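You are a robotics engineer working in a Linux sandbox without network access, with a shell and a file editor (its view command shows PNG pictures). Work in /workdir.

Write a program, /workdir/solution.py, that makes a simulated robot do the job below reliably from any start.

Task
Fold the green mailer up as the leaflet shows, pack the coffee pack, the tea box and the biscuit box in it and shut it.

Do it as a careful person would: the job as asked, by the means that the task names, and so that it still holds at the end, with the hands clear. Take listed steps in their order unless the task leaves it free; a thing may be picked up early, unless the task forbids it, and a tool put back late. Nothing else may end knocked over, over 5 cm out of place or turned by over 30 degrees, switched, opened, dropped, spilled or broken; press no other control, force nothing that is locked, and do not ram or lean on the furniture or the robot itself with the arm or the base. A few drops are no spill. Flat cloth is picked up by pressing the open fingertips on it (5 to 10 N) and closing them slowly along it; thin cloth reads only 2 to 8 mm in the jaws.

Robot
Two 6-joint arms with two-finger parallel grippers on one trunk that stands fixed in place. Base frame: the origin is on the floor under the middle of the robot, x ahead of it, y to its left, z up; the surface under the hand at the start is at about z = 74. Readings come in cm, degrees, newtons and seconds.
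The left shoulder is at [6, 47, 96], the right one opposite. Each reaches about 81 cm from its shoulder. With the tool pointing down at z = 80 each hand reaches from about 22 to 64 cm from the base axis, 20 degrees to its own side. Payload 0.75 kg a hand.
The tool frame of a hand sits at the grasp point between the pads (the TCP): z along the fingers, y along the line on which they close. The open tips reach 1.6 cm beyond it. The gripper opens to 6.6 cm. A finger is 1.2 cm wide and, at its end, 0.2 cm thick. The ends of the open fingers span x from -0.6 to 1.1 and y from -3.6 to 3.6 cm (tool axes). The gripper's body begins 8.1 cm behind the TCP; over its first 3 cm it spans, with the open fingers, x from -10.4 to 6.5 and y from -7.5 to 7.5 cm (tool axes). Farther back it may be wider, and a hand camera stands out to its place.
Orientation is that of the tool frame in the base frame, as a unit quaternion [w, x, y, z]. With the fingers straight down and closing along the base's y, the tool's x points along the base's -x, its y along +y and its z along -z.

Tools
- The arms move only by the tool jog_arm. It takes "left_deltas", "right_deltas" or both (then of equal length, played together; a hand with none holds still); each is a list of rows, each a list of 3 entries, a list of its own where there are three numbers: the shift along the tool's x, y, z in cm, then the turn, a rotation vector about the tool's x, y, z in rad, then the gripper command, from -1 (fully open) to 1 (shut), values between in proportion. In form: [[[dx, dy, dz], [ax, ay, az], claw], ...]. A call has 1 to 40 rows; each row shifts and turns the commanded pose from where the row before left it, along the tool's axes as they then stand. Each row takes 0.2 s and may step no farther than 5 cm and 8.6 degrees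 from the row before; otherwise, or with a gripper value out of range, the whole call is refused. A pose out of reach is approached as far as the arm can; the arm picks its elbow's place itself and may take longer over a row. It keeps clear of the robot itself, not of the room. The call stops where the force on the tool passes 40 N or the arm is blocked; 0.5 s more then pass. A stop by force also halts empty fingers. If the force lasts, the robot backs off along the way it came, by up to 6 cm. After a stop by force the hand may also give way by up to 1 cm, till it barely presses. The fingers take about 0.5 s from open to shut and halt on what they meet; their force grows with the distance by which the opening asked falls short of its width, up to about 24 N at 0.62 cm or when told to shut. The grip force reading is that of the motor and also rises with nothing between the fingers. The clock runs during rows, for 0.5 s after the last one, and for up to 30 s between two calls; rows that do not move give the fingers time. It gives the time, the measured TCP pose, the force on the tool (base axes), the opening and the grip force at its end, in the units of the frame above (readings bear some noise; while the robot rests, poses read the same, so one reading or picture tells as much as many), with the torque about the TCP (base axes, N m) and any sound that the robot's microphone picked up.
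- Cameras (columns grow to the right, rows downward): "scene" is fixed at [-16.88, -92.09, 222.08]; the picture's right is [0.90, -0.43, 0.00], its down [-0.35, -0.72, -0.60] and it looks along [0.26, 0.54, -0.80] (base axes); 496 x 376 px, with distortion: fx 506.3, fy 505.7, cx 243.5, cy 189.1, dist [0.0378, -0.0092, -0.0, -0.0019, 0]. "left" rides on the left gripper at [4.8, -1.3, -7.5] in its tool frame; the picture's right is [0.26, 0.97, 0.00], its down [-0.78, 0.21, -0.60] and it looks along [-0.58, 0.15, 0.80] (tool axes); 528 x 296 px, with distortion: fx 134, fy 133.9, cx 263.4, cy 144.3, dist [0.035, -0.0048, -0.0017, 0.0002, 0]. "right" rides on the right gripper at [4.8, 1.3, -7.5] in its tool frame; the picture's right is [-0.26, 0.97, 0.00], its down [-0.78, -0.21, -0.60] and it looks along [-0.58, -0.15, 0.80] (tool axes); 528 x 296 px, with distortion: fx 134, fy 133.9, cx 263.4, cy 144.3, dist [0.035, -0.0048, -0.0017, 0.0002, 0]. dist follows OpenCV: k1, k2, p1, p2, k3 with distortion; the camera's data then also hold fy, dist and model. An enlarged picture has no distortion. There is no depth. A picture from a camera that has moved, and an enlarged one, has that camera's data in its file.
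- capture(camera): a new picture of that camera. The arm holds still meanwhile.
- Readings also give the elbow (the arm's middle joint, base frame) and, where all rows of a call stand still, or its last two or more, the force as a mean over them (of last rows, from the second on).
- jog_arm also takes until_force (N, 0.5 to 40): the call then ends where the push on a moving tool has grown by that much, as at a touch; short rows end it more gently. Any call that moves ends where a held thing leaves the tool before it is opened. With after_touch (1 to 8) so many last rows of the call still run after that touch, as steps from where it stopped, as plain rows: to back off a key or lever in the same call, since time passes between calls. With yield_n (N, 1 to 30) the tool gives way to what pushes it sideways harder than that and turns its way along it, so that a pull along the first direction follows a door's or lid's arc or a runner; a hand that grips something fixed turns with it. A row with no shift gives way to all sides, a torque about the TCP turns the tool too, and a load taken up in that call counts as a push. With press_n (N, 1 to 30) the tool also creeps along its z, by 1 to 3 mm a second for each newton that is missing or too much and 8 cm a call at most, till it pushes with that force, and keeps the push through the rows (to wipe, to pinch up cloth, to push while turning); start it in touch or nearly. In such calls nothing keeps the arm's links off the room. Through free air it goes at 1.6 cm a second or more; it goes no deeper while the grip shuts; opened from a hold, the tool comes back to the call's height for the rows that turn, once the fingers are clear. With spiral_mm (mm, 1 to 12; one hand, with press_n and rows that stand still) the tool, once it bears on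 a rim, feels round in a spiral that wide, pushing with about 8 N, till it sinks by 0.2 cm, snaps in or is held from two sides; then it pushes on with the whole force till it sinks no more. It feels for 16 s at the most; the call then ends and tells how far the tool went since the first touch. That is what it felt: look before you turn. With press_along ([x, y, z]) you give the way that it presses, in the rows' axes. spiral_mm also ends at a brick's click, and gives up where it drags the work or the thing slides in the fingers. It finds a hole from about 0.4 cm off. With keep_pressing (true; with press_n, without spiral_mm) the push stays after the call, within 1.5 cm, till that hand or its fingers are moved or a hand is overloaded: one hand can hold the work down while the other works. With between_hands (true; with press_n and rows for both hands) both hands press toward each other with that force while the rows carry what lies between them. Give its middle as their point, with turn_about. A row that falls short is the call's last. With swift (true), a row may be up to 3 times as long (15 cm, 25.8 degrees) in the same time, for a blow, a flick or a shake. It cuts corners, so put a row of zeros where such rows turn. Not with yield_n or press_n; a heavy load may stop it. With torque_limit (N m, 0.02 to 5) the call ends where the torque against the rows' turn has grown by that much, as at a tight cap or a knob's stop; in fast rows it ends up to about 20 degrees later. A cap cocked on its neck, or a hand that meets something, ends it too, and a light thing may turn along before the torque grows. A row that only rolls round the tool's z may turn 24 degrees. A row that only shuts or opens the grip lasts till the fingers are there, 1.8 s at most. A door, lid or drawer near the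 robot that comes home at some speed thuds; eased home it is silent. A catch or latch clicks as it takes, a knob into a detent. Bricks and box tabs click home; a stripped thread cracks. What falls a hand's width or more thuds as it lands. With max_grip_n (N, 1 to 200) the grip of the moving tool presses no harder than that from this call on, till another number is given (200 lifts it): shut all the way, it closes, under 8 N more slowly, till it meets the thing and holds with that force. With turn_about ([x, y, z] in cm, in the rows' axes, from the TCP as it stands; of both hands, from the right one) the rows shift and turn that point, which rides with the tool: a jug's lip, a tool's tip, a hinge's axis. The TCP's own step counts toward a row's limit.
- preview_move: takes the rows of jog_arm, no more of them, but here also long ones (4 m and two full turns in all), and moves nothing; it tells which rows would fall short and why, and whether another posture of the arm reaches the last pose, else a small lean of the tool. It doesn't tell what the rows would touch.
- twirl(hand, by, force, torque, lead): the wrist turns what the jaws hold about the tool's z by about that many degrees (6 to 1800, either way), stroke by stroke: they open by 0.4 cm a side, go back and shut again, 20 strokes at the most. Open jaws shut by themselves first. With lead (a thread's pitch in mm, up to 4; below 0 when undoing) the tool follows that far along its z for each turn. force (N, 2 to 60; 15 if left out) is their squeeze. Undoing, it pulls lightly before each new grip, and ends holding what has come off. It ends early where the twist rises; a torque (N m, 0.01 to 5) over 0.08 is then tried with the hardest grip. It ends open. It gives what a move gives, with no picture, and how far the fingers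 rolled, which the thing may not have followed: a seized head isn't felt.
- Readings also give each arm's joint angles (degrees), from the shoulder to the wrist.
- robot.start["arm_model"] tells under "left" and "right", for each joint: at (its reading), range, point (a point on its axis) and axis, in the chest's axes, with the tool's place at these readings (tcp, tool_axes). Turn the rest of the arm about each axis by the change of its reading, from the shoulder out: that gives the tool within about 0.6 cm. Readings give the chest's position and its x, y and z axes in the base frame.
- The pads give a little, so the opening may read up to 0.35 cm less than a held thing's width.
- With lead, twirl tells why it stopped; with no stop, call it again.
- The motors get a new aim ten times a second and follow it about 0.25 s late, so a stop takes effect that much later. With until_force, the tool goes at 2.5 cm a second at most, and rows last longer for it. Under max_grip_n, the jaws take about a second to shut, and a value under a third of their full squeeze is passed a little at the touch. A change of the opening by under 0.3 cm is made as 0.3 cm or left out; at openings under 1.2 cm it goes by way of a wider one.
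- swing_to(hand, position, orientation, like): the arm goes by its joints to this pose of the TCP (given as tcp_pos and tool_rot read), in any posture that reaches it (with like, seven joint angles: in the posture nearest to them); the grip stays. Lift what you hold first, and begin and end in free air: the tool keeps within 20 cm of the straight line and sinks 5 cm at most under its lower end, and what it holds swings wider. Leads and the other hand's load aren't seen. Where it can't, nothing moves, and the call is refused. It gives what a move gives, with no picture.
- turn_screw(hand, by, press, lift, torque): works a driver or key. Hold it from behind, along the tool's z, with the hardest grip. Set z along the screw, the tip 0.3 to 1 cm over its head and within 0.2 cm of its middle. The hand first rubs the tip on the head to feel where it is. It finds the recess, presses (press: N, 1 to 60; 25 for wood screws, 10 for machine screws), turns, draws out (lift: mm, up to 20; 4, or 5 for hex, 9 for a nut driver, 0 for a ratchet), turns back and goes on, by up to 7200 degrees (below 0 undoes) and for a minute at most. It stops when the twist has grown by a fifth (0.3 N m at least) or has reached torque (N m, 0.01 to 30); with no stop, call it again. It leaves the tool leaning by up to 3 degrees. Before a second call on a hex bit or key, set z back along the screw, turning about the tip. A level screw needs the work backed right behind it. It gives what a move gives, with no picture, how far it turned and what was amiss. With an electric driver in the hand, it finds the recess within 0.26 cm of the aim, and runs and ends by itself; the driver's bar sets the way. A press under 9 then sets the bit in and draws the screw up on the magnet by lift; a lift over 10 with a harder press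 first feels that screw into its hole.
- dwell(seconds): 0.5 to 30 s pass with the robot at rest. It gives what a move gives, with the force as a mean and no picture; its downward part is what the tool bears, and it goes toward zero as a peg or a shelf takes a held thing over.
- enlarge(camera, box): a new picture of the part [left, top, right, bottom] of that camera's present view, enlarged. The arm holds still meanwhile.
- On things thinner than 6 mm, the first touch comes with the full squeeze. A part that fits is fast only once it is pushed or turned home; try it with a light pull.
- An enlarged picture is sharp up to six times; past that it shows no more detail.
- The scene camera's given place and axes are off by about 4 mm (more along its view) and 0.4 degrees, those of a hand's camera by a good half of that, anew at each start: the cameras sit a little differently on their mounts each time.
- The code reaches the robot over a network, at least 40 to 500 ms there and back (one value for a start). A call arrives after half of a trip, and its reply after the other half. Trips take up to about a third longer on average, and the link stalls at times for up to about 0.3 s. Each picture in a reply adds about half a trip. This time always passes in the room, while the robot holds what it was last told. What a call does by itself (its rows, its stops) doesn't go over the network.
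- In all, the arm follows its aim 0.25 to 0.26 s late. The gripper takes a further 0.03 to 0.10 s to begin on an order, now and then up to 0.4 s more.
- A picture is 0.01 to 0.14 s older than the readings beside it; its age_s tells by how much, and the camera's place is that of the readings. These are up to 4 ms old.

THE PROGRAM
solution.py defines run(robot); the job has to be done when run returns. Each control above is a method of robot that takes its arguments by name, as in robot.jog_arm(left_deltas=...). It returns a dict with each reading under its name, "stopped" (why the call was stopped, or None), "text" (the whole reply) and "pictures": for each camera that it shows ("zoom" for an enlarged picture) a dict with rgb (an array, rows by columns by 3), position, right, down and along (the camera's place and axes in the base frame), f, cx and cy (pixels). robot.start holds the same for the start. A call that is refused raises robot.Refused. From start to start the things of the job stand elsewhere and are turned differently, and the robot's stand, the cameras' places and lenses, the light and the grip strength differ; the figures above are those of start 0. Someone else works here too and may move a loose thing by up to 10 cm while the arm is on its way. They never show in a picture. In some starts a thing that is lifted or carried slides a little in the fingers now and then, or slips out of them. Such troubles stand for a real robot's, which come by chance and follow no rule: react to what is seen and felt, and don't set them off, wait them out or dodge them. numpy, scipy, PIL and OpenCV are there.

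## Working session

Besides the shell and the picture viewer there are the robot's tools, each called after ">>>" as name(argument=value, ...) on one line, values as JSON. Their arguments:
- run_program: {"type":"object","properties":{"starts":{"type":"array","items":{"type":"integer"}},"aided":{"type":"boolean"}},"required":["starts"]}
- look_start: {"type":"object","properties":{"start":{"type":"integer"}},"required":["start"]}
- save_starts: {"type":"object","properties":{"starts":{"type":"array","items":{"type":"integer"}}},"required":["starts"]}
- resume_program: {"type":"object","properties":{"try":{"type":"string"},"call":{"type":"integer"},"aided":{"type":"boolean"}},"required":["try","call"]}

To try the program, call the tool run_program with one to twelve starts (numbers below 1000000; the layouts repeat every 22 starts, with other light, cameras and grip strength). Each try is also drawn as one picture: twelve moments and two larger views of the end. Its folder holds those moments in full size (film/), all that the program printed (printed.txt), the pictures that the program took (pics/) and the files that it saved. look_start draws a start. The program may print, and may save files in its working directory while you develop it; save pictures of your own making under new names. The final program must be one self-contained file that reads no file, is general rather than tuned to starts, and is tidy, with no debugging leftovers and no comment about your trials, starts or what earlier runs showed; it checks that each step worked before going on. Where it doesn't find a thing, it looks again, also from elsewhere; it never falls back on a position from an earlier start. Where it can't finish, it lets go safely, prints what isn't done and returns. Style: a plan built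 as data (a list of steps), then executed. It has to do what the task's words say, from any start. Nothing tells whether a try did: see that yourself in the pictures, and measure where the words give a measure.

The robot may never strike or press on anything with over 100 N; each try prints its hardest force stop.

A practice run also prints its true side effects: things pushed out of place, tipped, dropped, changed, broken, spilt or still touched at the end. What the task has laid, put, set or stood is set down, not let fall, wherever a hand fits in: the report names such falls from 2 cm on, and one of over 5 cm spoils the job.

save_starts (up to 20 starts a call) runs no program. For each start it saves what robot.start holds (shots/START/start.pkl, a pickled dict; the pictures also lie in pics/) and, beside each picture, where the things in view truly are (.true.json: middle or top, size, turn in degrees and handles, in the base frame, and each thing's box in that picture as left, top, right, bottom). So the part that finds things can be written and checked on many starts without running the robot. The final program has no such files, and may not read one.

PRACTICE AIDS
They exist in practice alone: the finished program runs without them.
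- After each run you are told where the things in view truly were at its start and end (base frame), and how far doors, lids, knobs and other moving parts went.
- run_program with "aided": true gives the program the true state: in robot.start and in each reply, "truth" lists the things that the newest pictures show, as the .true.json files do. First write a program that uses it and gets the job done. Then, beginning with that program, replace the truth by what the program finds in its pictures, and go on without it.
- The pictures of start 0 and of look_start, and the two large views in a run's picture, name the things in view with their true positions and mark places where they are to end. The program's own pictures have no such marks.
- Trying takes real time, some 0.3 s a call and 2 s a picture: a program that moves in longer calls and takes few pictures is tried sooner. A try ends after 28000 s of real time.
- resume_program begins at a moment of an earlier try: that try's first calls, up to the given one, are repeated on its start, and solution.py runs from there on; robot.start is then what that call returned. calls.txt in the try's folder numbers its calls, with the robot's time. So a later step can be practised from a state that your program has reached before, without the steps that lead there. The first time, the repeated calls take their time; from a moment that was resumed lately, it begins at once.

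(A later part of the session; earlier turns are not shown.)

```bash
cd /workdir && for s in 2 3 4; do echo "== $s"; cut -c1-190 runs/077_start$s/log.txt | head -90; done
```

```text
== 2
[0] find the blank and the goods  t=0
   cal [ 30.   2. -25.] [ 29.73   2.78 -27.82] off [-0.07  0.08  0.18] [0.95 0.99 0.99 0.99] [array([ 0.77,  0.42, -0.32, -2.54,  0.84, -1.57]), array([ 0.34, -0.08,  0.18, -1.28,  0.26,  3.
   good #45 tea 5 [48.6 33.3 -4. ] 0.97 err [0.07 0.13 0.82] 
   good #45 bis 5 [ 48.  -32.4  71.5] 1.0 err [-0.03 -0.03  0.32] 
   good #45 cof 5 [23.8 34.  47.5] 0.58 err [0.52 0.92 0.32] 
[45] set the tea box aside  t=82
   good #50 tea 2 [48.5 33.2 -3.4] 0.98 err [0.01 0.04 1.42] 
   good #52 tea 1 [48.4 33.2 -4.3] 0.98 err [-0.14 -0.02  0.52] 
   good #67 tea 2 [48.  39.1 -1.2] 0.98 err [ 0.04 -0.02 -0.38] 
[67] set the biscuit box aside  t=142
   good #72 bis 2 [ 47.9 -32.4  70.6] 1.0 err [-0.09 -0.03 -0.58] 
   good #74 bis 1 [ 47.9 -32.4  70.6] 1.0 err [-0.09  0.03 -0.58] 
   good #87 bis 2 [ 48.6 -39.    1.5] 1.0 err [-0.02  0.02 -0.68] 
[87] set the coffee pack aside  t=179
   good #92 cof 2 [23.2 33.  46. ] 0.98 err [-0.08 -0.08 -1.18] 
   good #94 cof 1 [29.3 34.5 42.1] 0.98 err [-0.12  0.16 -5.08] 
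   good #98 cof 2 [ 29.4  34.2 227.6] 0.99 err [-0.02 -0.14  0.42] 
   good #100 cof 1 [ 29.5  34.3 227.3] 0.99 err [ 0.04 -0.05  0.12] 
   good #110 cof 1 [ 30.2  39.  179.4] 0.99 err [-0.04 -0.18  0.22] 
[110] lay the blank straight  t=224
   look #126 [30.7 -0.5 -2.5]  err [-0.05 -0.02 -0.67] [0.99, 1.0, 1.0, 0.99, 0.98] 
[126] lift the right wing  t=255
   look #148 [30.7 -0.4 -2.3]  err [-0.04 -0.04 -0.48] [1.0, 1.0, 1.0, 1.0, 0.98]  RW=19
[148] bend the front wall  t=300
   look #168 [30.8 -0.6 -2. ]  err [-0.   -0.08 -0.17] [1.0, 0.99, 1.0, 0.99, 0.99]  FW=24/(14)
[168] raise the back wall  t=348
   off #183 l tip [ 3.99  3.25 13.27] d [1.27 0.3  1.23] F [-2.  9.  8.] gap 0.0
   off #188 l tip [0.67 3.94 0.69] d [-1.03  0.89 -2.23] F [-0. -1. 12.] gap 0.0
   look #200 [31.3  0.9  0.2]  err [ 7.85 -1.36 23.06] TILT 1 [0.87, 0.86, 0.82, 0.74, 0.78]  BW=15/20 LID=-41/-18! LBE=-169/0! RBE=10/0! RW=20/26
   look #200 [ 23.4   2.3 -23.4]  err [-0.07  0.05 -0.62] TILT 1 [0.99, 0.99, 1.0, 0.99, 0.91] 
[200] raise the back wall  t=454
   TEXT 218 ["right hand out of reach, approached as far as the arm can: row 4 (row 4: the arm would meet the robots body; short by 0.5 cm and 1.0 degrees)"]
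   off #218 r tip [ -0.23 -18.95   9.86] d [-3.18  0.42  1.76] F [-1. -5.  1.] gap 0.0
raise the back wall: swing_to was refused: it found no way there; nothing moved
   off #222 r tip [ -3.38 -18.72  11.79] d [-3.13 -0.    1.8 ] F [-1.  5. -4.] gap 1.5
   off #223 r tip [ -2.89 -25.27  19.9 ] d [-2.9  -0.81  1.35] F [ 1.  3. -4.] gap 1.5
   TEXT 228 [right hand out of reach, approached as far as the arm can: row 17 (row 17: joint 6 at its end (1 is at the shoulder); short by 0.4 cm and 5.0 degrees)]
   off #228 r tip [-12.92 -18.94  27.95] d [-12.2   -0.45   6.3 ] F [-0. -5. -1.] gap 0.0
looking: the right hand cannot reach [ 12. -26.  90.]
[230] raise the back wall  t=554
raise the back wall: the mailer has moved
   look #241 [20.6  2.4  2.1]  err [-0.01 -0.   -0.09] [0.9, 0.98, 0.95, 0.92, 0.91]  FW=24/16 BW=79/75 LID=-12/-6 RW=-5
[241] push the blank outward  t=571
   TEXT 242 ["left hand out of reach, approached as far as the arm can: row 13 (row 13: the arm would meet the robots body; short by 2.5 cm and 3.0 degrees)"]
   off #242 l tip [-5.43 15.52  9.66] d [ 2.79 -2.4   1.61] F [ 7. -6.  6.] gap 0.0
push the blank outward: the mailer has moved
   off #244 l tip [-3.44 13.61 10.81] d [ 2.03 -1.88  1.11] F [-4.  3.  2.] gap 1.5
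   off #245 l tip [-1.54 17.88 20.3 ] d [ 2.33 -1.42  0.76] F [-0. -1. -5.] gap 1.5
   off #246 l tip [ 2.09 17.61 21.73] d [ 2.14 -1.35  0.71] F [-4.  5. -2.] gap 0.0
   look #255 [19.2  8.3 24.6]  err [ 0.04  0.09 -0.59] [0.64, 0.48, 0.97, 0.97, 0.99]  LID=-1
   look #255 [19.2  8.3 24.5]  err [ 0.05  0.1  -0.65] [0.64, 0.48, 0.97, 0.97, 0.99] 
   look #260 [19.2  8.3 24.6]  err [ 0.05  0.07 -0.56] [0.64, 0.48, 0.97, 0.98, 0.99, 0.52, 0.97, 0.99] 
   look #260 [19.1  8.2 24.8]  err [-0.04  0.03 -0.38] [0.63, 0.48, 0.97, 0.98, 0.99, 0.51, 0.97, 0.99] 
[260] push the blank outward  t=612
   STOP 261 stopped in row 3 (left hand): the arm was blocked (upper arm on something outsid
   TEXT 261 [the left upper arm leant on something, up to 32 N]
push the blank outward: an arm was stopped: stopped in row 3 (left hand): the arm was blocked (upper arm on something outside); the commanded pose is now the measured one
   STOP 264 stopped in row 4 (left hand): the arm was blocked (upper arm on something outsid
   TEXT 264 [the left upper arm leant on something, up to 46 N, hardest press of base, trunk or arm so far: 44 N]
looking: an arm was stopped: stopped in row 4 (left hand): the arm was blocked (upper arm on something outside); the commanded pose is now the measured one
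[264] push the blank outward  t=631
   STOP 265 stopped in row 3 (left hand): the arm was blocked (upper arm on something outsid
   TEXT 265 [the left upper arm leant on something, up to 44 N, hardest press of base, trunk or arm so far: 44 N]
push the blank outward: an arm was stopped: stopped in row 3 (left hand): the arm was blocked (upper arm on something outside); the commanded pose is now the measured one
   TEXT 266 [the left upper arm leant on something, up to 19 N, hardest press of base, trunk or arm so far: 44 N]
   TEXT 267 [the left upper arm leant on something, up to 13 N, hardest press of base, trunk or arm so far: 44 N]
   STOP 268 stopped in row 4 (left hand): the arm was blocked; the commanded pose is now the
   TEXT 268 [the left upper arm leant on something, up to 48 N, hardest press of base, trunk or arm so far: 45 N]
looking: an arm was stopped: stopped in row 4 (left hand): the arm was blocked; the commanded pose is now the measured one
[268] push the blank outward  t=638
   STOP 269 stopped in row 3 (left hand): the arm was blocked (upper arm on something outsid
   TEXT 269 [the left upper arm leant on something, up to 44 N, hardest press of base, trunk or arm so far: 45 N]
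push the blank outward: an arm was stopped: stopped in row 3 (left hand): the arm was blocked (upper arm on something outside); the commanded pose is now the measured one
   TEXT 270 [the left upper arm leant on something, up to 14 N, hardest press of base, trunk or arm so far: 45 N]
   TEXT 271 [the left upper arm leant on something, up to 11 N, hardest press of base, trunk or arm so far: 45 N]
   STOP 272 stopped in row 5 (left hand): the arm was blocked (upper arm on something outsid
   TEXT 272 [the left upper arm leant on something, up to 44 N, hardest press of base, trunk or arm so far: 45 N]
looking: an arm was stopped: stopped in row 5 (left hand): the arm was blocked (upper arm on something outside); the commanded pose is now the measured one
[272] push the blank outward  t=645
   STOP 273 stopped in row 3 (left hand): the arm was blocked (upper arm on something outsid
   TEXT 273 [the left upper arm leant on something, up to 41 N, hardest press of base, trunk or arm so far: 45 N]
push the blank outward: an arm was stopped: stopped in row 3 (left hand): the arm was blocked (upper arm on something outside); the commanded pose is now the measured one
   TEXT 274 [hardest press of base, trunk or arm so far: 45 N]
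   TEXT 275 [hardest press of base, trunk or arm so far: 45 N]
   STOP 276 stopped in row 6 (left hand): the arm was blocked (upper arm on something outsid
   TEXT 276 [the left upper arm leant on something, up to 26 N, hardest press of base, trunk or arm so far: 45 N]
looking: an arm was stopped: stopped in row 6 (left hand): the arm was blocked (upper arm on something outside); the commanded pose is now the measured one
[276] push the blank outward  t=652
   TEXT 277 ["left hand out of reach, approached as far as the arm can: row 14 (row 14: the arm would meet the robots body; short by 2.7 cm and 3.0 degrees)", the left upper arm leant on som
   off #277 l tip [-6.97 15.76  9.79] d [ 1.14 -2.18  1.79] F [-1. -0.  4.] gap 0.0
== 3
[0] find the blank and the goods  t=0
   cal [24.  0.  5.] [23.68  0.47  5.06] off [-0.02  0.27  0.06] [0.98 0.98 0.99 1.  ] [array([-0.37,  0.31,  0.1 , -0.38,  0.87, -1.63]), array([-0.46, -0.1 , -0.16,  3.23, -0.75,  5.53])]
   good #45 tea 5 [52.2 29.  44. ] 0.97 err [-0.03  0.83  2.94] 
   good #45 bis 5 [ 42.8 -29.8  13.7] 0.99 err [ 0.13  0.18 -0.36] 
   good #45 cof 5 [28.8 37.  20. ] 0.81 err [-0.23  0.23 -7.06] 
[45] set the tea box aside  t=74
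   good #50 tea 2 [51.9 28.5 42. ] 0.98 err [-0.28  0.29  0.94] 
   good #52 tea 1 [51.9 28.4 41.1] 0.99 err [-0.28  0.2   0.04] 
   good #67 tea 2 [52.  38.8 -0.6] 0.98 err [-0.38  0.28 -0.66] 
[67] set the biscuit box aside  t=134
   good #72 bis 2 [ 43.  -29.7  14.9] 1.0 err [0.28 0.3  0.84] 
   good #74 bis 1 [ 42.9 -29.7  14.3] 0.99 err [0.22 0.3  0.24] 
   good #89 bis 2 [ 42.1 -38.9   0. ] 1.0 err [0.38 0.22 0.94] 
[89] set the coffee pack aside  t=168
   good #94 cof 2 [28.8 36.8 27. ] 0.98 err [-0.23  0.08 -0.06] 
   good #96 cof 1 [28.7 36.8 28.2] 0.97 err [-0.38  0.02  1.14] 
   good #111 cof 2 [30.1 38.8  0. ] 0.97 err [-0.32  0.08 -0.06] 
[111] lay the blank straight  t=200
   look #127 [30.6 -0.5 -3.3]  err [-0.    0.11  0.66] [1.0, 0.99, 1.0, 1.0, 0.99] 
[127] lift the right wing  t=226
   off #138 r tip [18.73 -8.78  5.1 ] d [-1.04  1.17 -0.13] F [-0. -1. -4.] gap 6.6
   look #149 [30.7 -0.6 -2.4]  err [0.01 0.06 0.5 ] [0.99, 1.0, 1.0, 0.99, 0.99] 
[149] lift the right wing  t=267
   off #160 r tip [18.85 -9.06  4.71] d [-0.93  0.9  -0.51] F [ 1. -1. -5.] gap 6.6
   look #171 [30.8 -0.7 -1.4]  err [0.02 0.12 0.55] [1.0, 0.99, 1.0, 1.0, 0.99]  RW=23
[171] bend the front wall  t=308
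   TEXT 174 ["left hand out of reach, approached as far as the arm can: row 6 (row 6: the arm would meet the robots body; short by 0.4 cm and 0.0 degrees)"]
   off #182 l tip [-7.01  2.17 12.49] d [ 0.55 -0.76  2.13] F [-1.  1. -3.] gap 0.0
   off #183 l tip [ 9.31 18.91 22.82] d [ 0.28 -0.01  1.79] F [ 2. -2. -3.] gap 0.0
   off #185 l tip [ 9.35 28.53 16.23] d [ 0.32 -0.43  1.18] F [ 2. -0.  3.] gap 0.0
   look #191 [30.9 -0.8 -1. ]  err [ 0.02  0.06 -0.05] [1.0, 0.99, 1.0, 1.0, 0.99]  FW=12/(13)
[191] raise the back wall  t=351
   off #192 l tip [-2.    5.24 10.17] d [ 0.47 -0.69  2.13] F [-3.  6.  1.] gap 0.0
   off #201 l tip [-2.14  5.06 12.44] d [ 0.33 -0.87  2.05] F [-1.  1. -5.] gap 0.0
   off #202 l tip [ 3.58 18.55  9.75] d [ 0.53 -0.89  1.71] F [ 6. -3. -3.] gap 0.0
   off #205 l tip [ 3.52 18.82 13.92] d [ 0.47 -0.61  1.53] F [-1.  0. -4.] gap 0.0
   off #206 l tip [ 3.22  2.24 14.64] d [ 0.51 -0.7   2.58] F [-8.  7. -0.] gap 0.0
   off #207 l tip [3.43 2.28 5.73] d [ 0.97 -0.67  1.95] F [ 6. -1.  4.] gap 0.0
   off #211 l tip [3.62 3.72 2.84] d [ 1.82  0.74 -0.06] F [18.  1.  9.] gap 0.0
   off #213 l tip [ 8.07 13.16 13.19] d [ 0.44 -0.77  1.92] F [ 8. -5. -2.] gap 0.0
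   off #215 l tip [ 0.24 18.73 22.61] d [ 0.2  -0.19  1.59] F [ 6. -4.  2.] gap 0.0
   off #217 l tip [ 0.25 28.43 16.14] d [ 0.22 -0.52  1.08] F [ 2. -0.  2.] gap 0.0
   look #223 [ 22.9   5.  -17.6]  err [-0.03  0.09  0.3 ] TILT 3 [1.0, 0.99, 1.0, 0.99, 0.94]  BW=27/(30)
[223] raise the back wall  t=451
   off #224 l tip [-1.66  5.08  9.82] d [ 0.78 -0.85  1.79] F [-5.  4.  2.] gap 0.0
   TEXT 226 ["left hand out of reach, approached as far as the arm can: row 5 (row 5: the arm would meet the robots body; short by 0.8 cm and 1.0 degrees)"]
   off #226 l tip [-1.61  4.94  2.88] d [ 0.84 -1.    2.51] F [-1.  1.  3.] gap 0.0
   off #233 l tip [-1.31  4.59 14.43] d [ 1.09 -1.3   4.02] F [-1.  1. -4.] gap 0.0
   off #234 l tip [ 4.5  18.18 11.5 ] d [ 1.4  -1.23  3.44] F [ 1. -0.  3.] gap 0.0
   off #235 l tip [ 4.24 17.95  2.82] d [ 1.16 -1.47  2.42] F [ 3. -0.  2.] gap 0.0
   TEXT 236 ["right hand out of reach, approached as far as the arm can: row 18 (row 18: the arm would meet the robots body; short by 1.1 cm and 0.0 degrees)"]
   off #236 r tip [-5.62 -9.98 10.54] d [0.87 0.02 0.97] F [ 1. -4.  4.] gap 6.6
   off #237 l tip [ 4.16 18.41 15.7 ] d [ 1.05 -1.    3.27] F [-1.  0. -4.] gap 0.0
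   off #238 l tip [ 3.94  1.92 16.73] d [ 1.18 -0.99  4.7 ] F [-8.  4.  0.] gap 0.0
   off #239 l tip [4.08 1.6  7.69] d [ 1.59 -1.33  3.92] F [2. 0. 2.] gap 0.0
   off #240 r tip [ -5.82 -21.95  14.55] d [0.67 0.05 0.97] F [-3.  4. -5.] gap 6.6
   TEXT 241 ["right hand out of reach, approached as far as the arm can: row 13 (row 13: the arm would meet the robots body; short by 1.0 cm and 0.0 degrees)"]
   off #241 r tip [  3.41 -19.69  10.85] d [ 0.42 -0.18  2.86] F [-0.  1.  2.] gap 0.0
raise the back wall: swing_to was refused: it found no way there; nothing moved
   off #243 r tip [  4.08 -19.82  13.67] d [ 0.67 -0.12  2.83] F [-1.  1. -3.] gap 1.5
   off #244 r tip [  4.03 -24.77  22.9 ] d [0.57 0.02 2.88] F [ 1.  1. -4.] gap 1.5
   off #245 l tip [ 0.56 18.52 24.47] d [ 0.44 -0.36  3.44] F [ 6. -3.  1.] gap 0.0
   off #247 l tip [ 0.75 28.16 17.5 ] d [ 0.67 -0.78  2.42] F [2. 0. 2.] gap 0.0
   TEXT 249 [right hand out of reach, approached as far as the arm can: row 7 (row 7: joint 6 at its end (1 is at the shoulder); short by 0.3 cm and 2.0 degrees)]
   off #249 r tip [  6.81 -15.36  31.47] d [6.47 2.8  9.85] F [ 1. -5. -1.] gap 0.0
   look #254 [ 23.    7.8 -13.1]  err [-0.04 -0.    0.81] [0.99, 0.99, 0.77, 0.41, 0.94] 
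   look #254 [32.8  8.6 20.1]  err [ 9.68  0.79 34.06] [0.86, 0.83, 0.85, 0.61, 0.74]  BW=158/27! LID=5/-1 LBE=5/-1 RBE=-91/-0!
   off #255 l tip [-0.25 27.1  31.72] d [-0.36  0.21  2.66] F [-0.  0. -4.] gap 0.0
   look #259 [ 23.    7.8 -13.1]  err [-0.04 -0.01  0.8 ] [0.99, 0.99, 0.77, 0.41, 0.94, 0.95, 0.73, 0.98] 
   look #259 [32.6  8.7 19.7]  err [ 9.51  0.97 33.67] [0.86, 0.83, 0.85, 0.6, 0.74, 0.82, 0.79, 0.74]  BW=162/27! LBE=16/-1! RBE=-115/-0! RW=15/24
[259] raise the back wall  t=554
   off #260 l tip [-1.05  4.32 11.97] d [ 1.35 -1.57  3.91] F [ 1. -1.  3.] gap 0.0
   off #262 l tip [-1.28  4.36  3.18] d [ 1.14 -1.56  2.8 ] F [ 1. -0.  2.] gap 0.0
   off #269 l tip [-1.35  4.46 14.24] d [ 1.05 -1.42  3.83] F [-1. -1. -4.] gap 0.0
   off #270 l tip [ 4.32 17.99 11.18] d [ 1.22 -1.41  3.1 ] F [ 1. -0.  2.] gap 0.0
   off #271 l tip [ 4.24 17.66  2.72] d [ 1.17 -1.75  2.31] F [2. 0. 2.] gap 0.0
   TEXT 272 ["right hand out of reach, approached as far as the arm can: row 17 (row 17: the arm would meet the robots body; short by 0.6 cm and 0.0 degrees)"]
   off #272 r tip [ -4.48 -10.    10.97] d [2.01 0.   1.4 ] F [1. 1. 3.] gap 6.6
   off #273 l tip [ 4.17 18.42 15.58] d [ 1.06 -0.98  3.15] F [-1. -1. -5.] gap 0.0
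   off #274 l tip [ 3.87  1.73 16.59] d [ 1.11 -1.16  4.55] F [-7.  4.  0.] gap 0.0
   off #275 l tip [4.03 1.27 7.77] d [ 1.54 -1.65  3.99] F [ 2. -1.  2.] gap 0.0
   off #276 r tip [ -4.72 -21.87  15.19] d [1.78 0.12 1.6 ] F [-0.  5. -6.] gap 6.6
   off #277 r tip [  4.82 -19.5    9.38] d [1.82 0.01 1.39] F [-1.  2.  2.] gap 0.0
   TEXT 279 ["right hand out of reach, approached as far as the arm can: row 1 (row 1: the arm would meet the robots body; short by 0.6 cm and 0.0 degrees)"]
   off #279 r tip [  3.12 -19.5    7.02] d [0.11 0.01 6.67] F [-1. -1.  3.] gap 0.0
   off #280 l tip [2.75 1.89 5.15] d [ 0.96 -1.06  2.23] F [ 2. -1.  2.] gap 0.0
   off #282 l tip [ 8.76 12.62 15.05] d [ 1.09 -1.27  3.79] F [ 8. -3. -2.] gap 0.0
   off #283 r tip [  3.2  -18.63  18.53] d [0.18 0.81 8.13] F [-1.  1. -4.] gap 0.0
   off #284 l tip [ 0.49 18.29 24.08] d [ 0.39 -0.59  3.05] F [ 6. -1.  2.] gap 0.0
   off #286 l tip [ 0.77 27.76 17.14] d [ 0.69 -1.16  2.05] F [ 0. -0.  1.] gap 0.0
== 4
[0] find the blank and the goods  t=0
   cal [30.  0.  5.] [29.62  0.11  4.92] off [-0.18  0.11 -0.08] [0.98 0.98 0.98 0.99] [array([ 0.27,  0.14, -0.03, -1.14,  0.86, -0.68]), array([-0.01, -0.45,  0.66,  0.44, -0.58, -1.07])]
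   good #45 tea 5 [ 55.1  30.  167.3] 0.97 err [ 0.24  0.59 -3.62] 
   good #45 bis 5 None None  
   good #50 bis 3 None None  
   good #55 bis 3 None None  
   good #60 bis 3 [ 21.8 -35.   18. ] 0.99 err [ 0.03 -0.11  1.08] 
   good #60 cof 5 [ 29.2  34.  150. ] 0.85 err [-0.07  0.29  2.08] 
[60] set the tea box aside  t=114
   good #65 tea 2 [ 54.8  29.5 349.4] 0.97 err [-0.01  0.11 -1.52] 
   good #67 tea 1 [ 54.5  29.5 350.9] 0.98 err [-0.32  0.11 -0.02] 
   good #82 tea 2 [52.1 39.3  1.6] 0.97 err [-0.06  0.2  -0.32] 
[82] set the biscuit box aside  t=151
   good #85 bis 1 [ 21.4 -35.   14. ] 1.0 err [-0.32 -0.11 -2.92] 
   good #87 bis 1 [ 21.  -29.6  26.1] 1.0 err [-0.06 -0.06  2.18] 
   good #89 bis 1 [ 21.  -29.6  23.6] 1.0 err [-0.06 -0.06 -0.32] 
   good #91 bis 1 [ 21.  -29.6  25.1] 1.0 err [-0.06 -0.12  1.18] 
   good #106 bis 2 [ 30.8 -38.6   0.6] 0.99 err [ 0.13  0.06 -0.32] 
[106] set the coffee pack aside  t=188
   good #111 cof 2 [ 29.2  33.8 329.4] 0.97 err [-0.01  0.1   1.48] 
   good #113 cof 1 [ 29.1  33.8 328.4] 0.98 err [-0.16  0.1   0.48] 
   good #128 cof 2 [31.  39.  -1.5] 0.96 err [-0.02  0.19 -0.42] 
[128] lay the blank straight  t=221
   look #144 [31.  -0.8 -1.8]  err [-0.05  0.01  0.25] [0.99, 0.99, 0.99, 0.99, 1.0] 
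[144] lift the right wing  t=246
   off #155 r tip [18.66 -8.4   5.61] d [-1.13  1.55  0.39] F [ 1.  0. -3.] gap 6.6
   look #166 [31.1 -0.8 -1.2]  err [ 0.02  0.06 -0.09] [0.99, 0.99, 0.99, 0.99, 1.0]  RW=20
[166] bend the front wall  t=288
   TEXT 169 ["left hand out of reach, approached as far as the arm can: row 11 (row 11: the arm would meet the robots body; short by 0.5 cm and 1.0 degrees)"]
   look #186 [31.4 -1.2 -0.6]  err [0.02 0.1  0.47] [0.99, 0.99, 0.99, 0.99, 1.0]  FW=11/(14)
[186] raise the back wall  t=332
   off #201 l tip [ 3.83  2.99 13.15] d [1.12 0.03 1.11] F [-4.  9.  5.] gap 0.0
   off #206 l tip [1.04 4.09 0.52] d [-0.67  1.05 -2.41] F [ 7. -1. 12.] gap 0.0
   look #218 [ 25.9   3.9 -36.3]  err [-0.01  0.09 -0.2 ] [0.99, 0.98, 0.99, 0.98, 0.99]  FW=18 BW=41 LID=-10/-13 RW=33/28
[218] raise the back wall  t=436
   TEXT 231 ["right hand out of reach, approached as far as the arm can: row 18 (row 18: the arm would meet the robots body; short by 1.0 cm and 0.0 degrees)"]
   off #231 r tip [-5.74 -9.66 10.42] d [0.75 0.33 0.83] F [ 6. -3.  5.] gap 6.6
   TEXT 236 ["right hand out of reach, approached as far as the arm can: row 6 (row 6: the arm would meet the robots body; short by 0.3 cm and 0.0 degrees)"]
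   off #236 r tip [  3.8  -19.55  10.39] d [ 0.79 -0.05  2.38] F [-0. -1.  2.] gap 0.0
raise the back wall: swing_to was refused: it found no way there; nothing moved
   off #240 r tip [  4.67 -19.99  12.28] d [ 0.83 -0.36  2.04] F [-1. -0. -3.] gap 1.49
   off #241 r tip [  4.22 -24.62  21.9 ] d [0.46 0.12 2.52] F [ 1.  1. -4.] gap 1.49
   TEXT 246 [right hand out of reach, approached as far as the arm can: row 12 (row 12: joint 4 at its end (1 is at the shoulder); short by 0.7 cm and 4.0 degrees)]
   off #246 r tip [ -8.08 -17.99  30.71] d [-7.42  0.44  9.04] F [ 0. -6. -3.] gap 0.0
   look #252 [18.   0.9 13.2]  err [-0.68 -2.13 14.27] TILT 40 [0.72, 0.83, 0.55, 0.49, 0.54]  BW=134/86! LID=-24/-6! LBE=-51/-1! RBE=15/-1! RW=7/3
   look #252 [  5.2  12.6 -50.9]  err [-13.5    9.6  -49.85] TILT 40 [0.87, 0.8, 0.05, 0.62, 0.67]  BW=60/86! LID=-29/-6! RBE=5/-1 RW=33/3!
   look #258 [  2.9  16.9 -58.7]  err [-15.77  13.89 -57.63] TILT 40 [0.0, 0.0, 0.0, 0.0, 0.73, 0.0, 0.0, 0.77]  FW=18/12 BW=94/86 LBE=-83/-1! RBE=5/-1 RW=33/3!
   look #258 [18.4  5.4 -0.4]  err [-0.33  2.37  0.64] TILT 40 [0.66, 0.71, 0.45, 0.36, 0.83, 0.73, 0.2, 0.82]  FW=86/12! BW=98/86! LID=22/-6! LBE=18/-1! RBE=45/-1! RW=-16/3!
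looking: the mailer is not to be seen clearly
[258] raise the back wall  t=566
raise the back wall: the mailer has moved
   look #269 [ -0.5   6.4 -22. ]  err [-19.27   3.41 -20.9 ] TILT 40 [0.0, 0.47, 0.61, 0.55, 0.58]  FW=18/12 BW=48/86! LID=-35/-6! RW=33/3!
   look #269 [  8.1  14.9 -73. ]  err [-10.6   11.87 -71.96] TILT 40 [0.0, 0.58, 0.64, 0.59, 0.65]  FW=48/12! BW=31/86! LID=-11/-6 RBE=5/-1 RW=33/3!
   look #274 [  2.6  18.2 -57.8]  err [-16.12  15.23 -56.69] TILT 40 [0.0, 0.0, 0.67, 0.0, 0.71, 0.0, 0.72, 0.58]  FW=18/12 BW=23/86! LID=-17/-6! LBE=5/-1 RW=33/3!
   look #274 [  6.1  16.4 -69.2]  err [-12.6   13.38 -68.14] TILT 40 [0.0, 0.45, 0.7, 0.51, 0.7, 0.55, 0.61, 0.47]  FW=51/12! BW=20/86! LID=-1/-6 RBE=5/-1 RW=33/3!
looking: the mailer is not to be seen clearly
[274] raise the back wall  t=625
raise the back wall: the mailer has moved
   look #285 [ 12.2   5.1 -32.1]  err [ -6.52   2.13 -32.01] TILT 40 [0.0, 0.0, 0.0, 0.0, 0.78]  FW=18/12 BW=96/86! LID=13/-6! RBE=5/-1 RW=33/3!
   look #285 [  6.6  15.1 -69.3]  err [-12.08  12.1  -69.26] TILT 40 [0.0, 0.46, 0.7, 0.68, 0.67]  FW=19/12 BW=36/86! LID=-18/-6! RBE=5/-1 RW=33/3!
   look #290 [  2.5  20.  -53.2]  err [-16.23  17.02 -53.17] TILT 40 [0.0, 0.0, 0.0, 0.0, 0.74, 0.0, 0.79, 0.66]  FW=18/12 BW=31/86! LID=-35/-6! LBE=7/-1 RW=33/3!
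   look #290 [  6.3  15.6 -69.2]  err [-12.39  12.6  -69.09] TILT 40 [0.0, 0.43, 0.68, 0.59, 0.69, 0.51, 0.57, 0.45]  FW=50/12! BW=25/86! RBE=5/-1 RW=33/3!
looking: the mailer is not to be seen clearly
[290] raise the back wall  t=685
raise the back wall: the mailer has moved
   look #301 [ -1.8   5.  -18.5]  err [-20.54   2.   -18.38] TILT 40 [0.0, 0.38, 0.67, 0.59, 0.59]  FW=18/12 BW=44/86! LID=-29/-6! RW=33/3!
   look #301 [  6.4  13.3 -69.6]  err [-12.33  10.26 -69.5 ] TILT 40 [0.0, 0.5, 0.69, 0.61, 0.65]  FW=21/12 BW=43/86! LID=-25/-6! RW=33/3!
   look #306 [  3.4  18.5 -60. ]  err [-15.36  15.45 -59.91] TILT 40 [0.0, 0.0, 0.73, 0.0, 0.73, 0.0, 0.69, 0.6]  FW=18/12 BW=25/86! LID=-19/-6! RW=33/3!
   look #306 [  6.3  16.6 -69.3]  err [-12.47  13.55 -69.22] TILT 40 [0.0, 0.46, 0.72, 0.47, 0.69, 0.54, 0.58, 0.47]  FW=50/12! BW=20/86! LID=-0/-6 RBE=5/-1 RW=33/3!
looking: the mailer is not to be seen clearly
[306] raise the back wall  t=745
raise the back wall: the mailer has moved
   look #317 [ -1.9   4.4 -17.1]  err [-20.64   1.4  -17.06] TILT 40 [0.0, 0.34, 0.68, 0.59, 0.6]  FW=18/12 BW=45/86! LID=-28/-6! RW=33/3!
   look #317 [  8.2  15.3 -73. ]  err [-10.53  12.32 -72.97] TILT 40 [0.0, 0.56, 0.65, 0.58, 0.64]  FW=37/12! BW=28/86! RBE=5/-1 RW=33/3!
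   look #322 [  0.9  27.3 -42.1]  err [-17.8   24.26 -42.05] TILT 40 [0.0, 0.0, 0.0, 0.0, 0.82, 0.0, 0.0, 0.76]  FW=18/12 BW=1/86! LID=-26/-6! LBE=8/-1 RW=33/3!
   look #322 [  6.2  16.6 -69.2]  err [-12.51  13.55 -69.13] TILT 40 [0.0, 0.47, 0.73, 0.4, 0.69, 0.52, 0.58, 0.48]  FW=50/12! BW=19/86! RBE=5/-1 RW=33/3!
[322] raise the back wall  t=804
raise the back wall: the left hand cannot reach [ 4. 34. 83.]
   TEXT 329 ["right hand out of reach, approached as far as the arm can: row 19 (row 19: the arm would meet the robots body; short by 0.2 cm and 5.0 degrees)"]
   off #329 r tip [  9.65 -22.2   17.91] d [-0.15  4.4   2.33] F [-12.   4.  -1.] gap 0.0
   TEXT 330 ["right hand out of reach, approached as far as the arm can: row 1 (row 1: the arm would meet the robots body; short by 0.2 cm and 6.0 degrees)"]
   off #330 r tip [  9.69 -22.22  17.89] d [0.21 7.42 3.37] F [-5.  3. -1.] gap 0.0
looking: swing_to was refused: it found no way there; nothing moved
[331] raise the back wall  t=841
raise the back wall: the left hand cannot reach [ 4. 34. 83.]
   STOP 333 stopped in row 8 (left hand): the arm was blocked; the commanded pose is now the
   TEXT 333 [the left forearm leant on something, up to 19 N]
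letting go: an arm was stopped: stopped in row 8 (left hand): the arm was blocked; the commanded pose is now the measured one
   TEXT 342 ["right hand out of reach, approached as far as the arm can: row 19 (row 19: the arm would meet the robots body; short by 0.2 cm and 6.0 degrees)"]
   off #342 r tip [  9.85 -22.24  17.93] d [0.04 4.35 2.35] F [-9.  4. -0.] gap 0.0
```

```bash
cd /workdir && for s in 6 7; do echo "== $s"; cut -c1-170 runs/077_start$s/log.txt | awk '/^\[.*raise the back wall/{c++} c<2' | tail -42; done; echo == 8;  cut -c1-170 runs/077_start8/log.txt | head -42
```

```text
== 6
[0] find the blank and the goods  t=0
   cal [34.  2. 10.] [31.91  2.27  5.37] off [-0.09  0.17  0.37] [0.96 0.98 0.98 0.99] [array([-0.63,  0.42, -0.08,  1.22,  0.68, -2.73]), array([-0.41,  0.  , -0.07,  1.
   good #45 tea 5 [ 42.9  31.6 174. ] 0.96 err [-0.1   0.2  -0.37] 
   good #45 bis 5 [ 25.6 -29.9 143.4] 0.93 err [0.19 0.12 2.03] 
   good #45 cof 5 [26.3 39.4 -4.5] 0.61 err [ 1.49  1.78 54.13] 
[45] set the tea box aside  t=77
   good #50 tea 2 [ 42.9  31.4 355.5] 0.97 err [-0.1   0.05  1.13] 
   good #52 tea 1 [ 42.8  31.4 354. ] 0.98 err [-0.25  0.05 -0.37] 
   good #67 tea 2 [41.8 39.1 -2.5] 0.97 err [-0.1   0.09 -1.87] 
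[67] set the biscuit box aside  t=136
   good #70 bis 1 [ 25.6 -30.  321.9] 0.99 err [ 0.19 -0.    0.53] 
   good #72 bis 1 [ 25.6 -29.9 320.7] 0.99 err [ 0.19  0.09 -0.67] 
   good #85 bis 2 [ 30.3 -38.8  -1. ] 1.0 err [ 0.17 -0.02 -0.37] 
[85] set the coffee pack aside  t=166
   good #90 cof 2 [ 24.7  37.7 -58.5] 0.97 err [-0.11  0.03  0.13] 
   good #92 cof 1 [ 24.7  37.7 -60. ] 0.92 err [-0.11  0.03 -1.37] 
   good #107 cof 2 [30.2 48.2 -1.9] 0.98 err [-0.16 -0.02 -1.27] 
[107] lay the blank straight  t=202
   look #123 [30.9 -0.4 -2.1]  err [-0.01  0.02 -0.51] [0.99, 0.99, 0.99, 0.99, 1.0] 
[123] lift the right wing  t=230
   look #145 [30.9 -0.3 -2. ]  err [ 0.02 -0.   -0.33] [1.0, 1.0, 0.99, 0.99, 0.99]  RW=21
[145] bend the front wall  t=272
   TEXT 148 ["left hand out of reach, approached as far as the arm can: row 6 (row 6: the arm would meet the robots body; short by 0.3 cm and 0.0 degrees)"]
   off #156 l tip [-7.11  2.32 12.7 ] d [ 0.44 -0.61  2.33] F [-1.  0. -3.] gap 0.0
   off #157 l tip [ 9.17 19.1  22.89] d [0.13 0.18 1.87] F [-1. -1. -4.] gap 0.0
   off #159 l tip [ 9.23 28.57 16.41] d [ 0.19 -0.38  1.36] F [ 0. -1.  2.] gap 0.0
   look #165 [31.1 -0.4 -1.4]  err [0.04 0.02 0.23] [0.99, 0.99, 0.99, 0.99, 0.99]  FW=18/(14)
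[165] raise the back wall  t=316
   off #166 l tip [-1.77  5.32 10.45] d [ 0.69 -0.61  2.42] F [-4.  5.  2.] gap 0.0
   off #175 l tip [-2.04  5.31 12.73] d [ 0.43 -0.62  2.35] F [-0.  0. -4.] gap 0.0
   off #176 l tip [ 3.56 18.77  9.88] d [ 0.51 -0.67  1.85] F [ 5. -4. -4.] gap 0.0
   off #179 l tip [ 3.7  19.06 14.11] d [ 0.66 -0.38  1.71] F [-1. -0. -5.] gap 0.0
   off #180 l tip [ 3.22  2.56 14.83] d [ 0.51 -0.37  2.78] F [-7.  6. -0.] gap 0.0
   off #181 l tip [3.46 2.33 5.87] d [ 1.   -0.61  2.09] F [ 5. -1.  5.] gap 0.0
   off #185 l tip [3.8  3.94 3.2 ] d [1.99 0.97 0.3 ] F [19.  1. 10.] gap 0.0
   off #187 l tip [ 8.23 13.45 13.34] d [ 0.6  -0.48  2.08] F [ 9. -5. -2.] gap 0.0
   off #189 l tip [ 0.44 18.96 22.76] d [0.41 0.04 1.74] F [ 6. -3.  0.] gap 0.0
   off #191 l tip [ 0.35 28.63 16.18] d [ 0.32 -0.33  1.13] F [2. 1. 3.] gap 0.0
   look #197 [ 23.1   5.3 -18.1]  err [-0.01 -0.05 -0.47] [0.98, 0.99, 1.0, 0.98, 1.0]  BW=32/(32)
== 7
[0] find the blank and the goods  t=0
   cal [ 28.   6. -10.] [ 27.48   7.01 -10.99] off [-0.52  0.21  1.01] [0.97 0.98 0.98 0.99] [array([-0.11, -0.16,  0.63, -1.27,  1.82,  1.05]), array([ 0.84,  0.1 , -0.0
   good #45 tea 5 [ 45.8  25.  134.5] 0.87 err [-0.33  0.49 -2.51] 
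   good #45 bis 5 [ 42.4 -35.9 115.5] 0.99 err [ 0.42  0.28 -0.51] 
   good #45 cof 5 [32.5 40.4 83.4] 0.97 err [-0.12  0.09 -0.61] 
[45] set the tea box aside  t=89
   good #50 tea 2 [ 46.   24.7 316. ] 0.98 err [-0.09  0.18 -1.01] 
   good #52 tea 1 [ 45.9  24.7 316. ] 0.98 err [-0.18  0.18 -1.01] 
   good #64 tea 2 [46.2 39.2  1.5] 0.97 err [-0.27  0.14  0.49] 
[64] set the biscuit box aside  t=153
   good #69 bis 2 [ 42.4 -36.  114.9] 1.0 err [ 0.42  0.19 -1.11] 
   good #71 bis 1 [ 42.4 -36.  114.9] 1.0 err [ 0.42  0.19 -1.11] 
   good #86 bis 2 [ 41.9 -39.1   0. ] 1.0 err [ 0.49  0.13 -0.01] 
[86] lay the blank straight  t=198
   look #102 [30.2 -0.3 -4.1]  err [ 0.07  0.02 -0.12] [1.0, 1.0, 1.0, 1.0, 0.99] 
[102] lift the right wing  t=230
   off #113 r tip [18.69 -8.72  5.05] d [-1.08  1.24 -0.18] F [-1. -1. -3.] gap 6.58
   look #124 [30.3 -0.2 -3.7]  err [ 0.02  0.06 -0.67] [1.0, 1.0, 1.0, 1.0, 0.99]  RW=4
[124] lift the right wing  t=278
   off #135 r tip [18.76 -8.98  4.78] d [-1.01  0.98 -0.45] F [-1. -2. -4.] gap 6.58
   look #146 [30.4 -0.3 -3.2]  err [ 0.08  0.01 -0.23] [1.0, 1.0, 1.0, 1.0, 0.99]  RW=24
[146] bend the front wall  t=326
   TEXT 149 ["left hand out of reach, approached as far as the arm can: row 6 (row 6: the arm would meet the robots body; short by 0.5 cm and 1.0 degrees)"]
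   off #157 l tip [-7.33  2.03 12.54] d [ 0.22 -0.89  2.18] F [ 1. -1. -4.] gap 0.0
   off #158 l tip [ 9.13 18.86 23.1 ] d [ 0.08 -0.06  2.07] F [ 4. -3. -1.] gap 0.0
   off #160 l tip [ 9.38 28.57 16.41] d [ 0.34 -0.38  1.36] F [ 1. -0.  3.] gap 0.0
   look #166 [30.5 -0.4 -2.7]  err [ 0.02  0.03 -0.7 ] [1.0, 1.0, 1.0, 1.0, 0.99]  FW=14/(14)
[166] raise the back wall  t=376
   off #167 l tip [-1.87  5.05 10.29] d [ 0.58 -0.88  2.26] F [-3.  5.  1.] gap 0.0
   off #176 l tip [-2.21  5.05 12.56] d [ 0.25 -0.88  2.18] F [ 0. -1. -5.] gap 0.0
   off #177 l tip [ 3.65 18.71  9.8 ] d [ 0.6  -0.73  1.76] F [ 6. -3. -3.] gap 0.0
   off #180 l tip [ 3.45 18.9  14.09] d [ 0.4  -0.54  1.69] F [ 0. -0. -4.] gap 0.0
   off #181 l tip [ 3.1   2.18 14.56] d [ 0.39 -0.76  2.51] F [-8.  5.  0.] gap 0.0
   off #182 l tip [3.24 2.24 5.59] d [ 0.78 -0.71  1.81] F [4. 1. 6.] gap 0.0
   off #186 l tip [3.34 3.71 2.95] d [1.54 0.73 0.05] F [16.  2. 10.] gap 0.0
   off #188 l tip [ 8.   13.28 13.28] d [ 0.37 -0.65  2.02] F [ 8. -5. -3.] gap 0.0
   off #190 l tip [ 0.12 18.6  22.71] d [ 0.08 -0.32  1.68] F [ 6. -4.  1.] gap 0.0
   off #192 l tip [ 0.26 28.45 16.21] d [ 0.22 -0.51  1.16] F [ 1. -0.  3.] gap 0.0
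   look #198 [ 22.5   5.3 -18. ]  err [-0.03  0.07  0.03] TILT 3 [0.99, 0.99, 1.0, 0.97, 0.99]  BW=31/(33)
== 8
[0] find the blank and the goods  t=0
   cal [30.  6. 20.] [30.31  6.55 19.25] off [-0.09  0.15  0.25] [0.97 0.98 0.98 0.99] [array([-0.27,  0.28, -0.13,  0.36,  0.76, -0.23]), array([-0.2 , -0.2 , -0.25,  1.
   good #45 tea 5 [ 40.   36.8 106.9] 0.97 err [ 0.09  0.2  -1.35] 
   good #45 bis 5 [ 50.6 -34.4  81. ] 0.97 err [-0.06 -0.15 -2.25] 
   good #45 cof 5 [ 22.9  42.  160. ] 0.78 err [-0.27  1.35 59.75] 
[45] set the tea box aside  t=80
   good #50 tea 2 [ 39.9  36.7 288.2] 0.98 err [-0.    0.05 -0.05] 
   good #52 tea 1 [ 39.8  36.7 288.2] 0.99 err [-0.09  0.05 -0.05] 
   good #67 tea 2 [40.8 38.9  0. ] 0.98 err [-0.07 -0.01 -0.25] 
[67] set the biscuit box aside  t=140
   good #72 bis 2 [ 50.6 -34.2  82.5] 0.99 err [-0.    0.03 -0.75] 
   good #74 bis 1 [ 50.5 -34.2  82.8] 1.0 err [-0.09  0.03 -0.45] 
   good #89 bis 2 [ 49.9 -39.2   0. ] 1.0 err [ 0.1   0.1  -0.25] 
[89] set the coffee pack aside  t=177
   TEXT 93 ["left hand out of reach, approached as far as the arm can: row 4 (row 4: the arm would meet the robots body; short by 1.5 cm and 0.0 degrees)"]
   off #93 l tip [ 1.74 40.96 12.79] d [ 3.74 -0.43  0.17] F [ 6. -3. -2.] gap 6.58
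set the coffee pack aside: swing_to was refused: it found no way there; nothing moved
   off #95 l tip [ 6.1  40.49 13.06] d [ 4.34 -0.46  0.28] F [-5.  1.  0.] gap 6.58
   off #96 l tip [ 7.11 39.14 23.79] d [ 3.8  -0.53  0.26] F [ 1. -0. -4.] gap 6.58
   off #97 l tip [12.84 18.41 21.48] d [ 3.82 -0.58  0.47] F [-4.  4. -1.] gap 0.0
   look #106 [30.3  6.6 19.2]  err [ 0.01  0.01 -0.  ] [0.99, 0.99, 1.0, 0.99, 0.99] 
[106] set the coffee pack aside  t=204
   TEXT 110 ["left hand out of reach, approached as far as the arm can: row 4 (row 4: the arm would meet the robots body; short by 1.5 cm and 0.0 degrees)"]
   off #110 l tip [ 1.76 41.04 12.39] d [ 3.78 -0.35 -0.24] F [ 6. -1. -2.] gap 6.58
set the coffee pack aside: swing_to was refused: it found no way there; nothing moved
   off #112 l tip [ 5.73 40.57 12.46] d [ 3.95 -0.46  0.08] F [-5.  1.  0.] gap 6.58
   off #113 l tip [ 7.32 39.23 23.07] d [ 3.98 -0.51 -0.05] F [ 0. -0. -4.] gap 6.58
   off #114 l tip [13.04 18.59 20.98] d [ 4.02 -0.41 -0.02] F [-3.  4. -1.] gap 0.0
   off #116 l tip [13.02 28.76 14.79] d [ 4.02 -0.24 -0.21] F [ 1. -1.  3.] gap 0.0
   look #123 [30.3  6.6 19.3]  err [-0.    0.01  0.01] [0.99, 0.99, 1.0, 0.99, 0.99] 
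[123] set the coffee pack aside  t=231
   TEXT 127 ["left hand out of reach, approached as far as the arm can: row 4 (row 4: the arm would meet the robots body; short by 1.4 cm and 0.0 degrees)"]
   off #127 l tip [ 1.94 41.08 12.42] d [ 3.94 -0.3  -0.2 ] F [ 5. -3. -2.] gap 6.61
set the coffee pack aside: swing_to was refused: it found no way there; nothing moved
   off #129 l tip [ 6.21 40.41 12.58] d [ 4.26 -0.66  0.16] F [-7.  2.  1.] gap 6.61
   off #130 l tip [ 7.18 39.37 23.38] d [ 3.65 -0.4   0.23] F [ 2.  1. -5.] gap 6.61
   off #131 l tip [12.92 18.28 21.05] d [ 3.91 -0.71  0.05] F [-3.  4. -1.] gap 0.0
   off #133 l tip [12.76 28.67 14.98] d [ 3.75 -0.33 -0.02] F [ 1. -1.  3.] gap 0.0
   look #140 [30.3  6.6 19.2]  err [ 0.01  0.02 -0.01] [0.99, 0.99, 1.0, 0.99, 0.99] 
[140] set the coffee pack aside  t=259
   TEXT 144 ["left hand out of reach, approached as far as the arm can: row 4 (row 4: the arm would meet the robots body; short by 1.6 cm and 0.0 degrees)"]
   off #144 l tip [ 1.81 41.13 12.62] d [ 3.82 -0.25 -0.01] F [ 5. -2. -1.] gap 6.58
```

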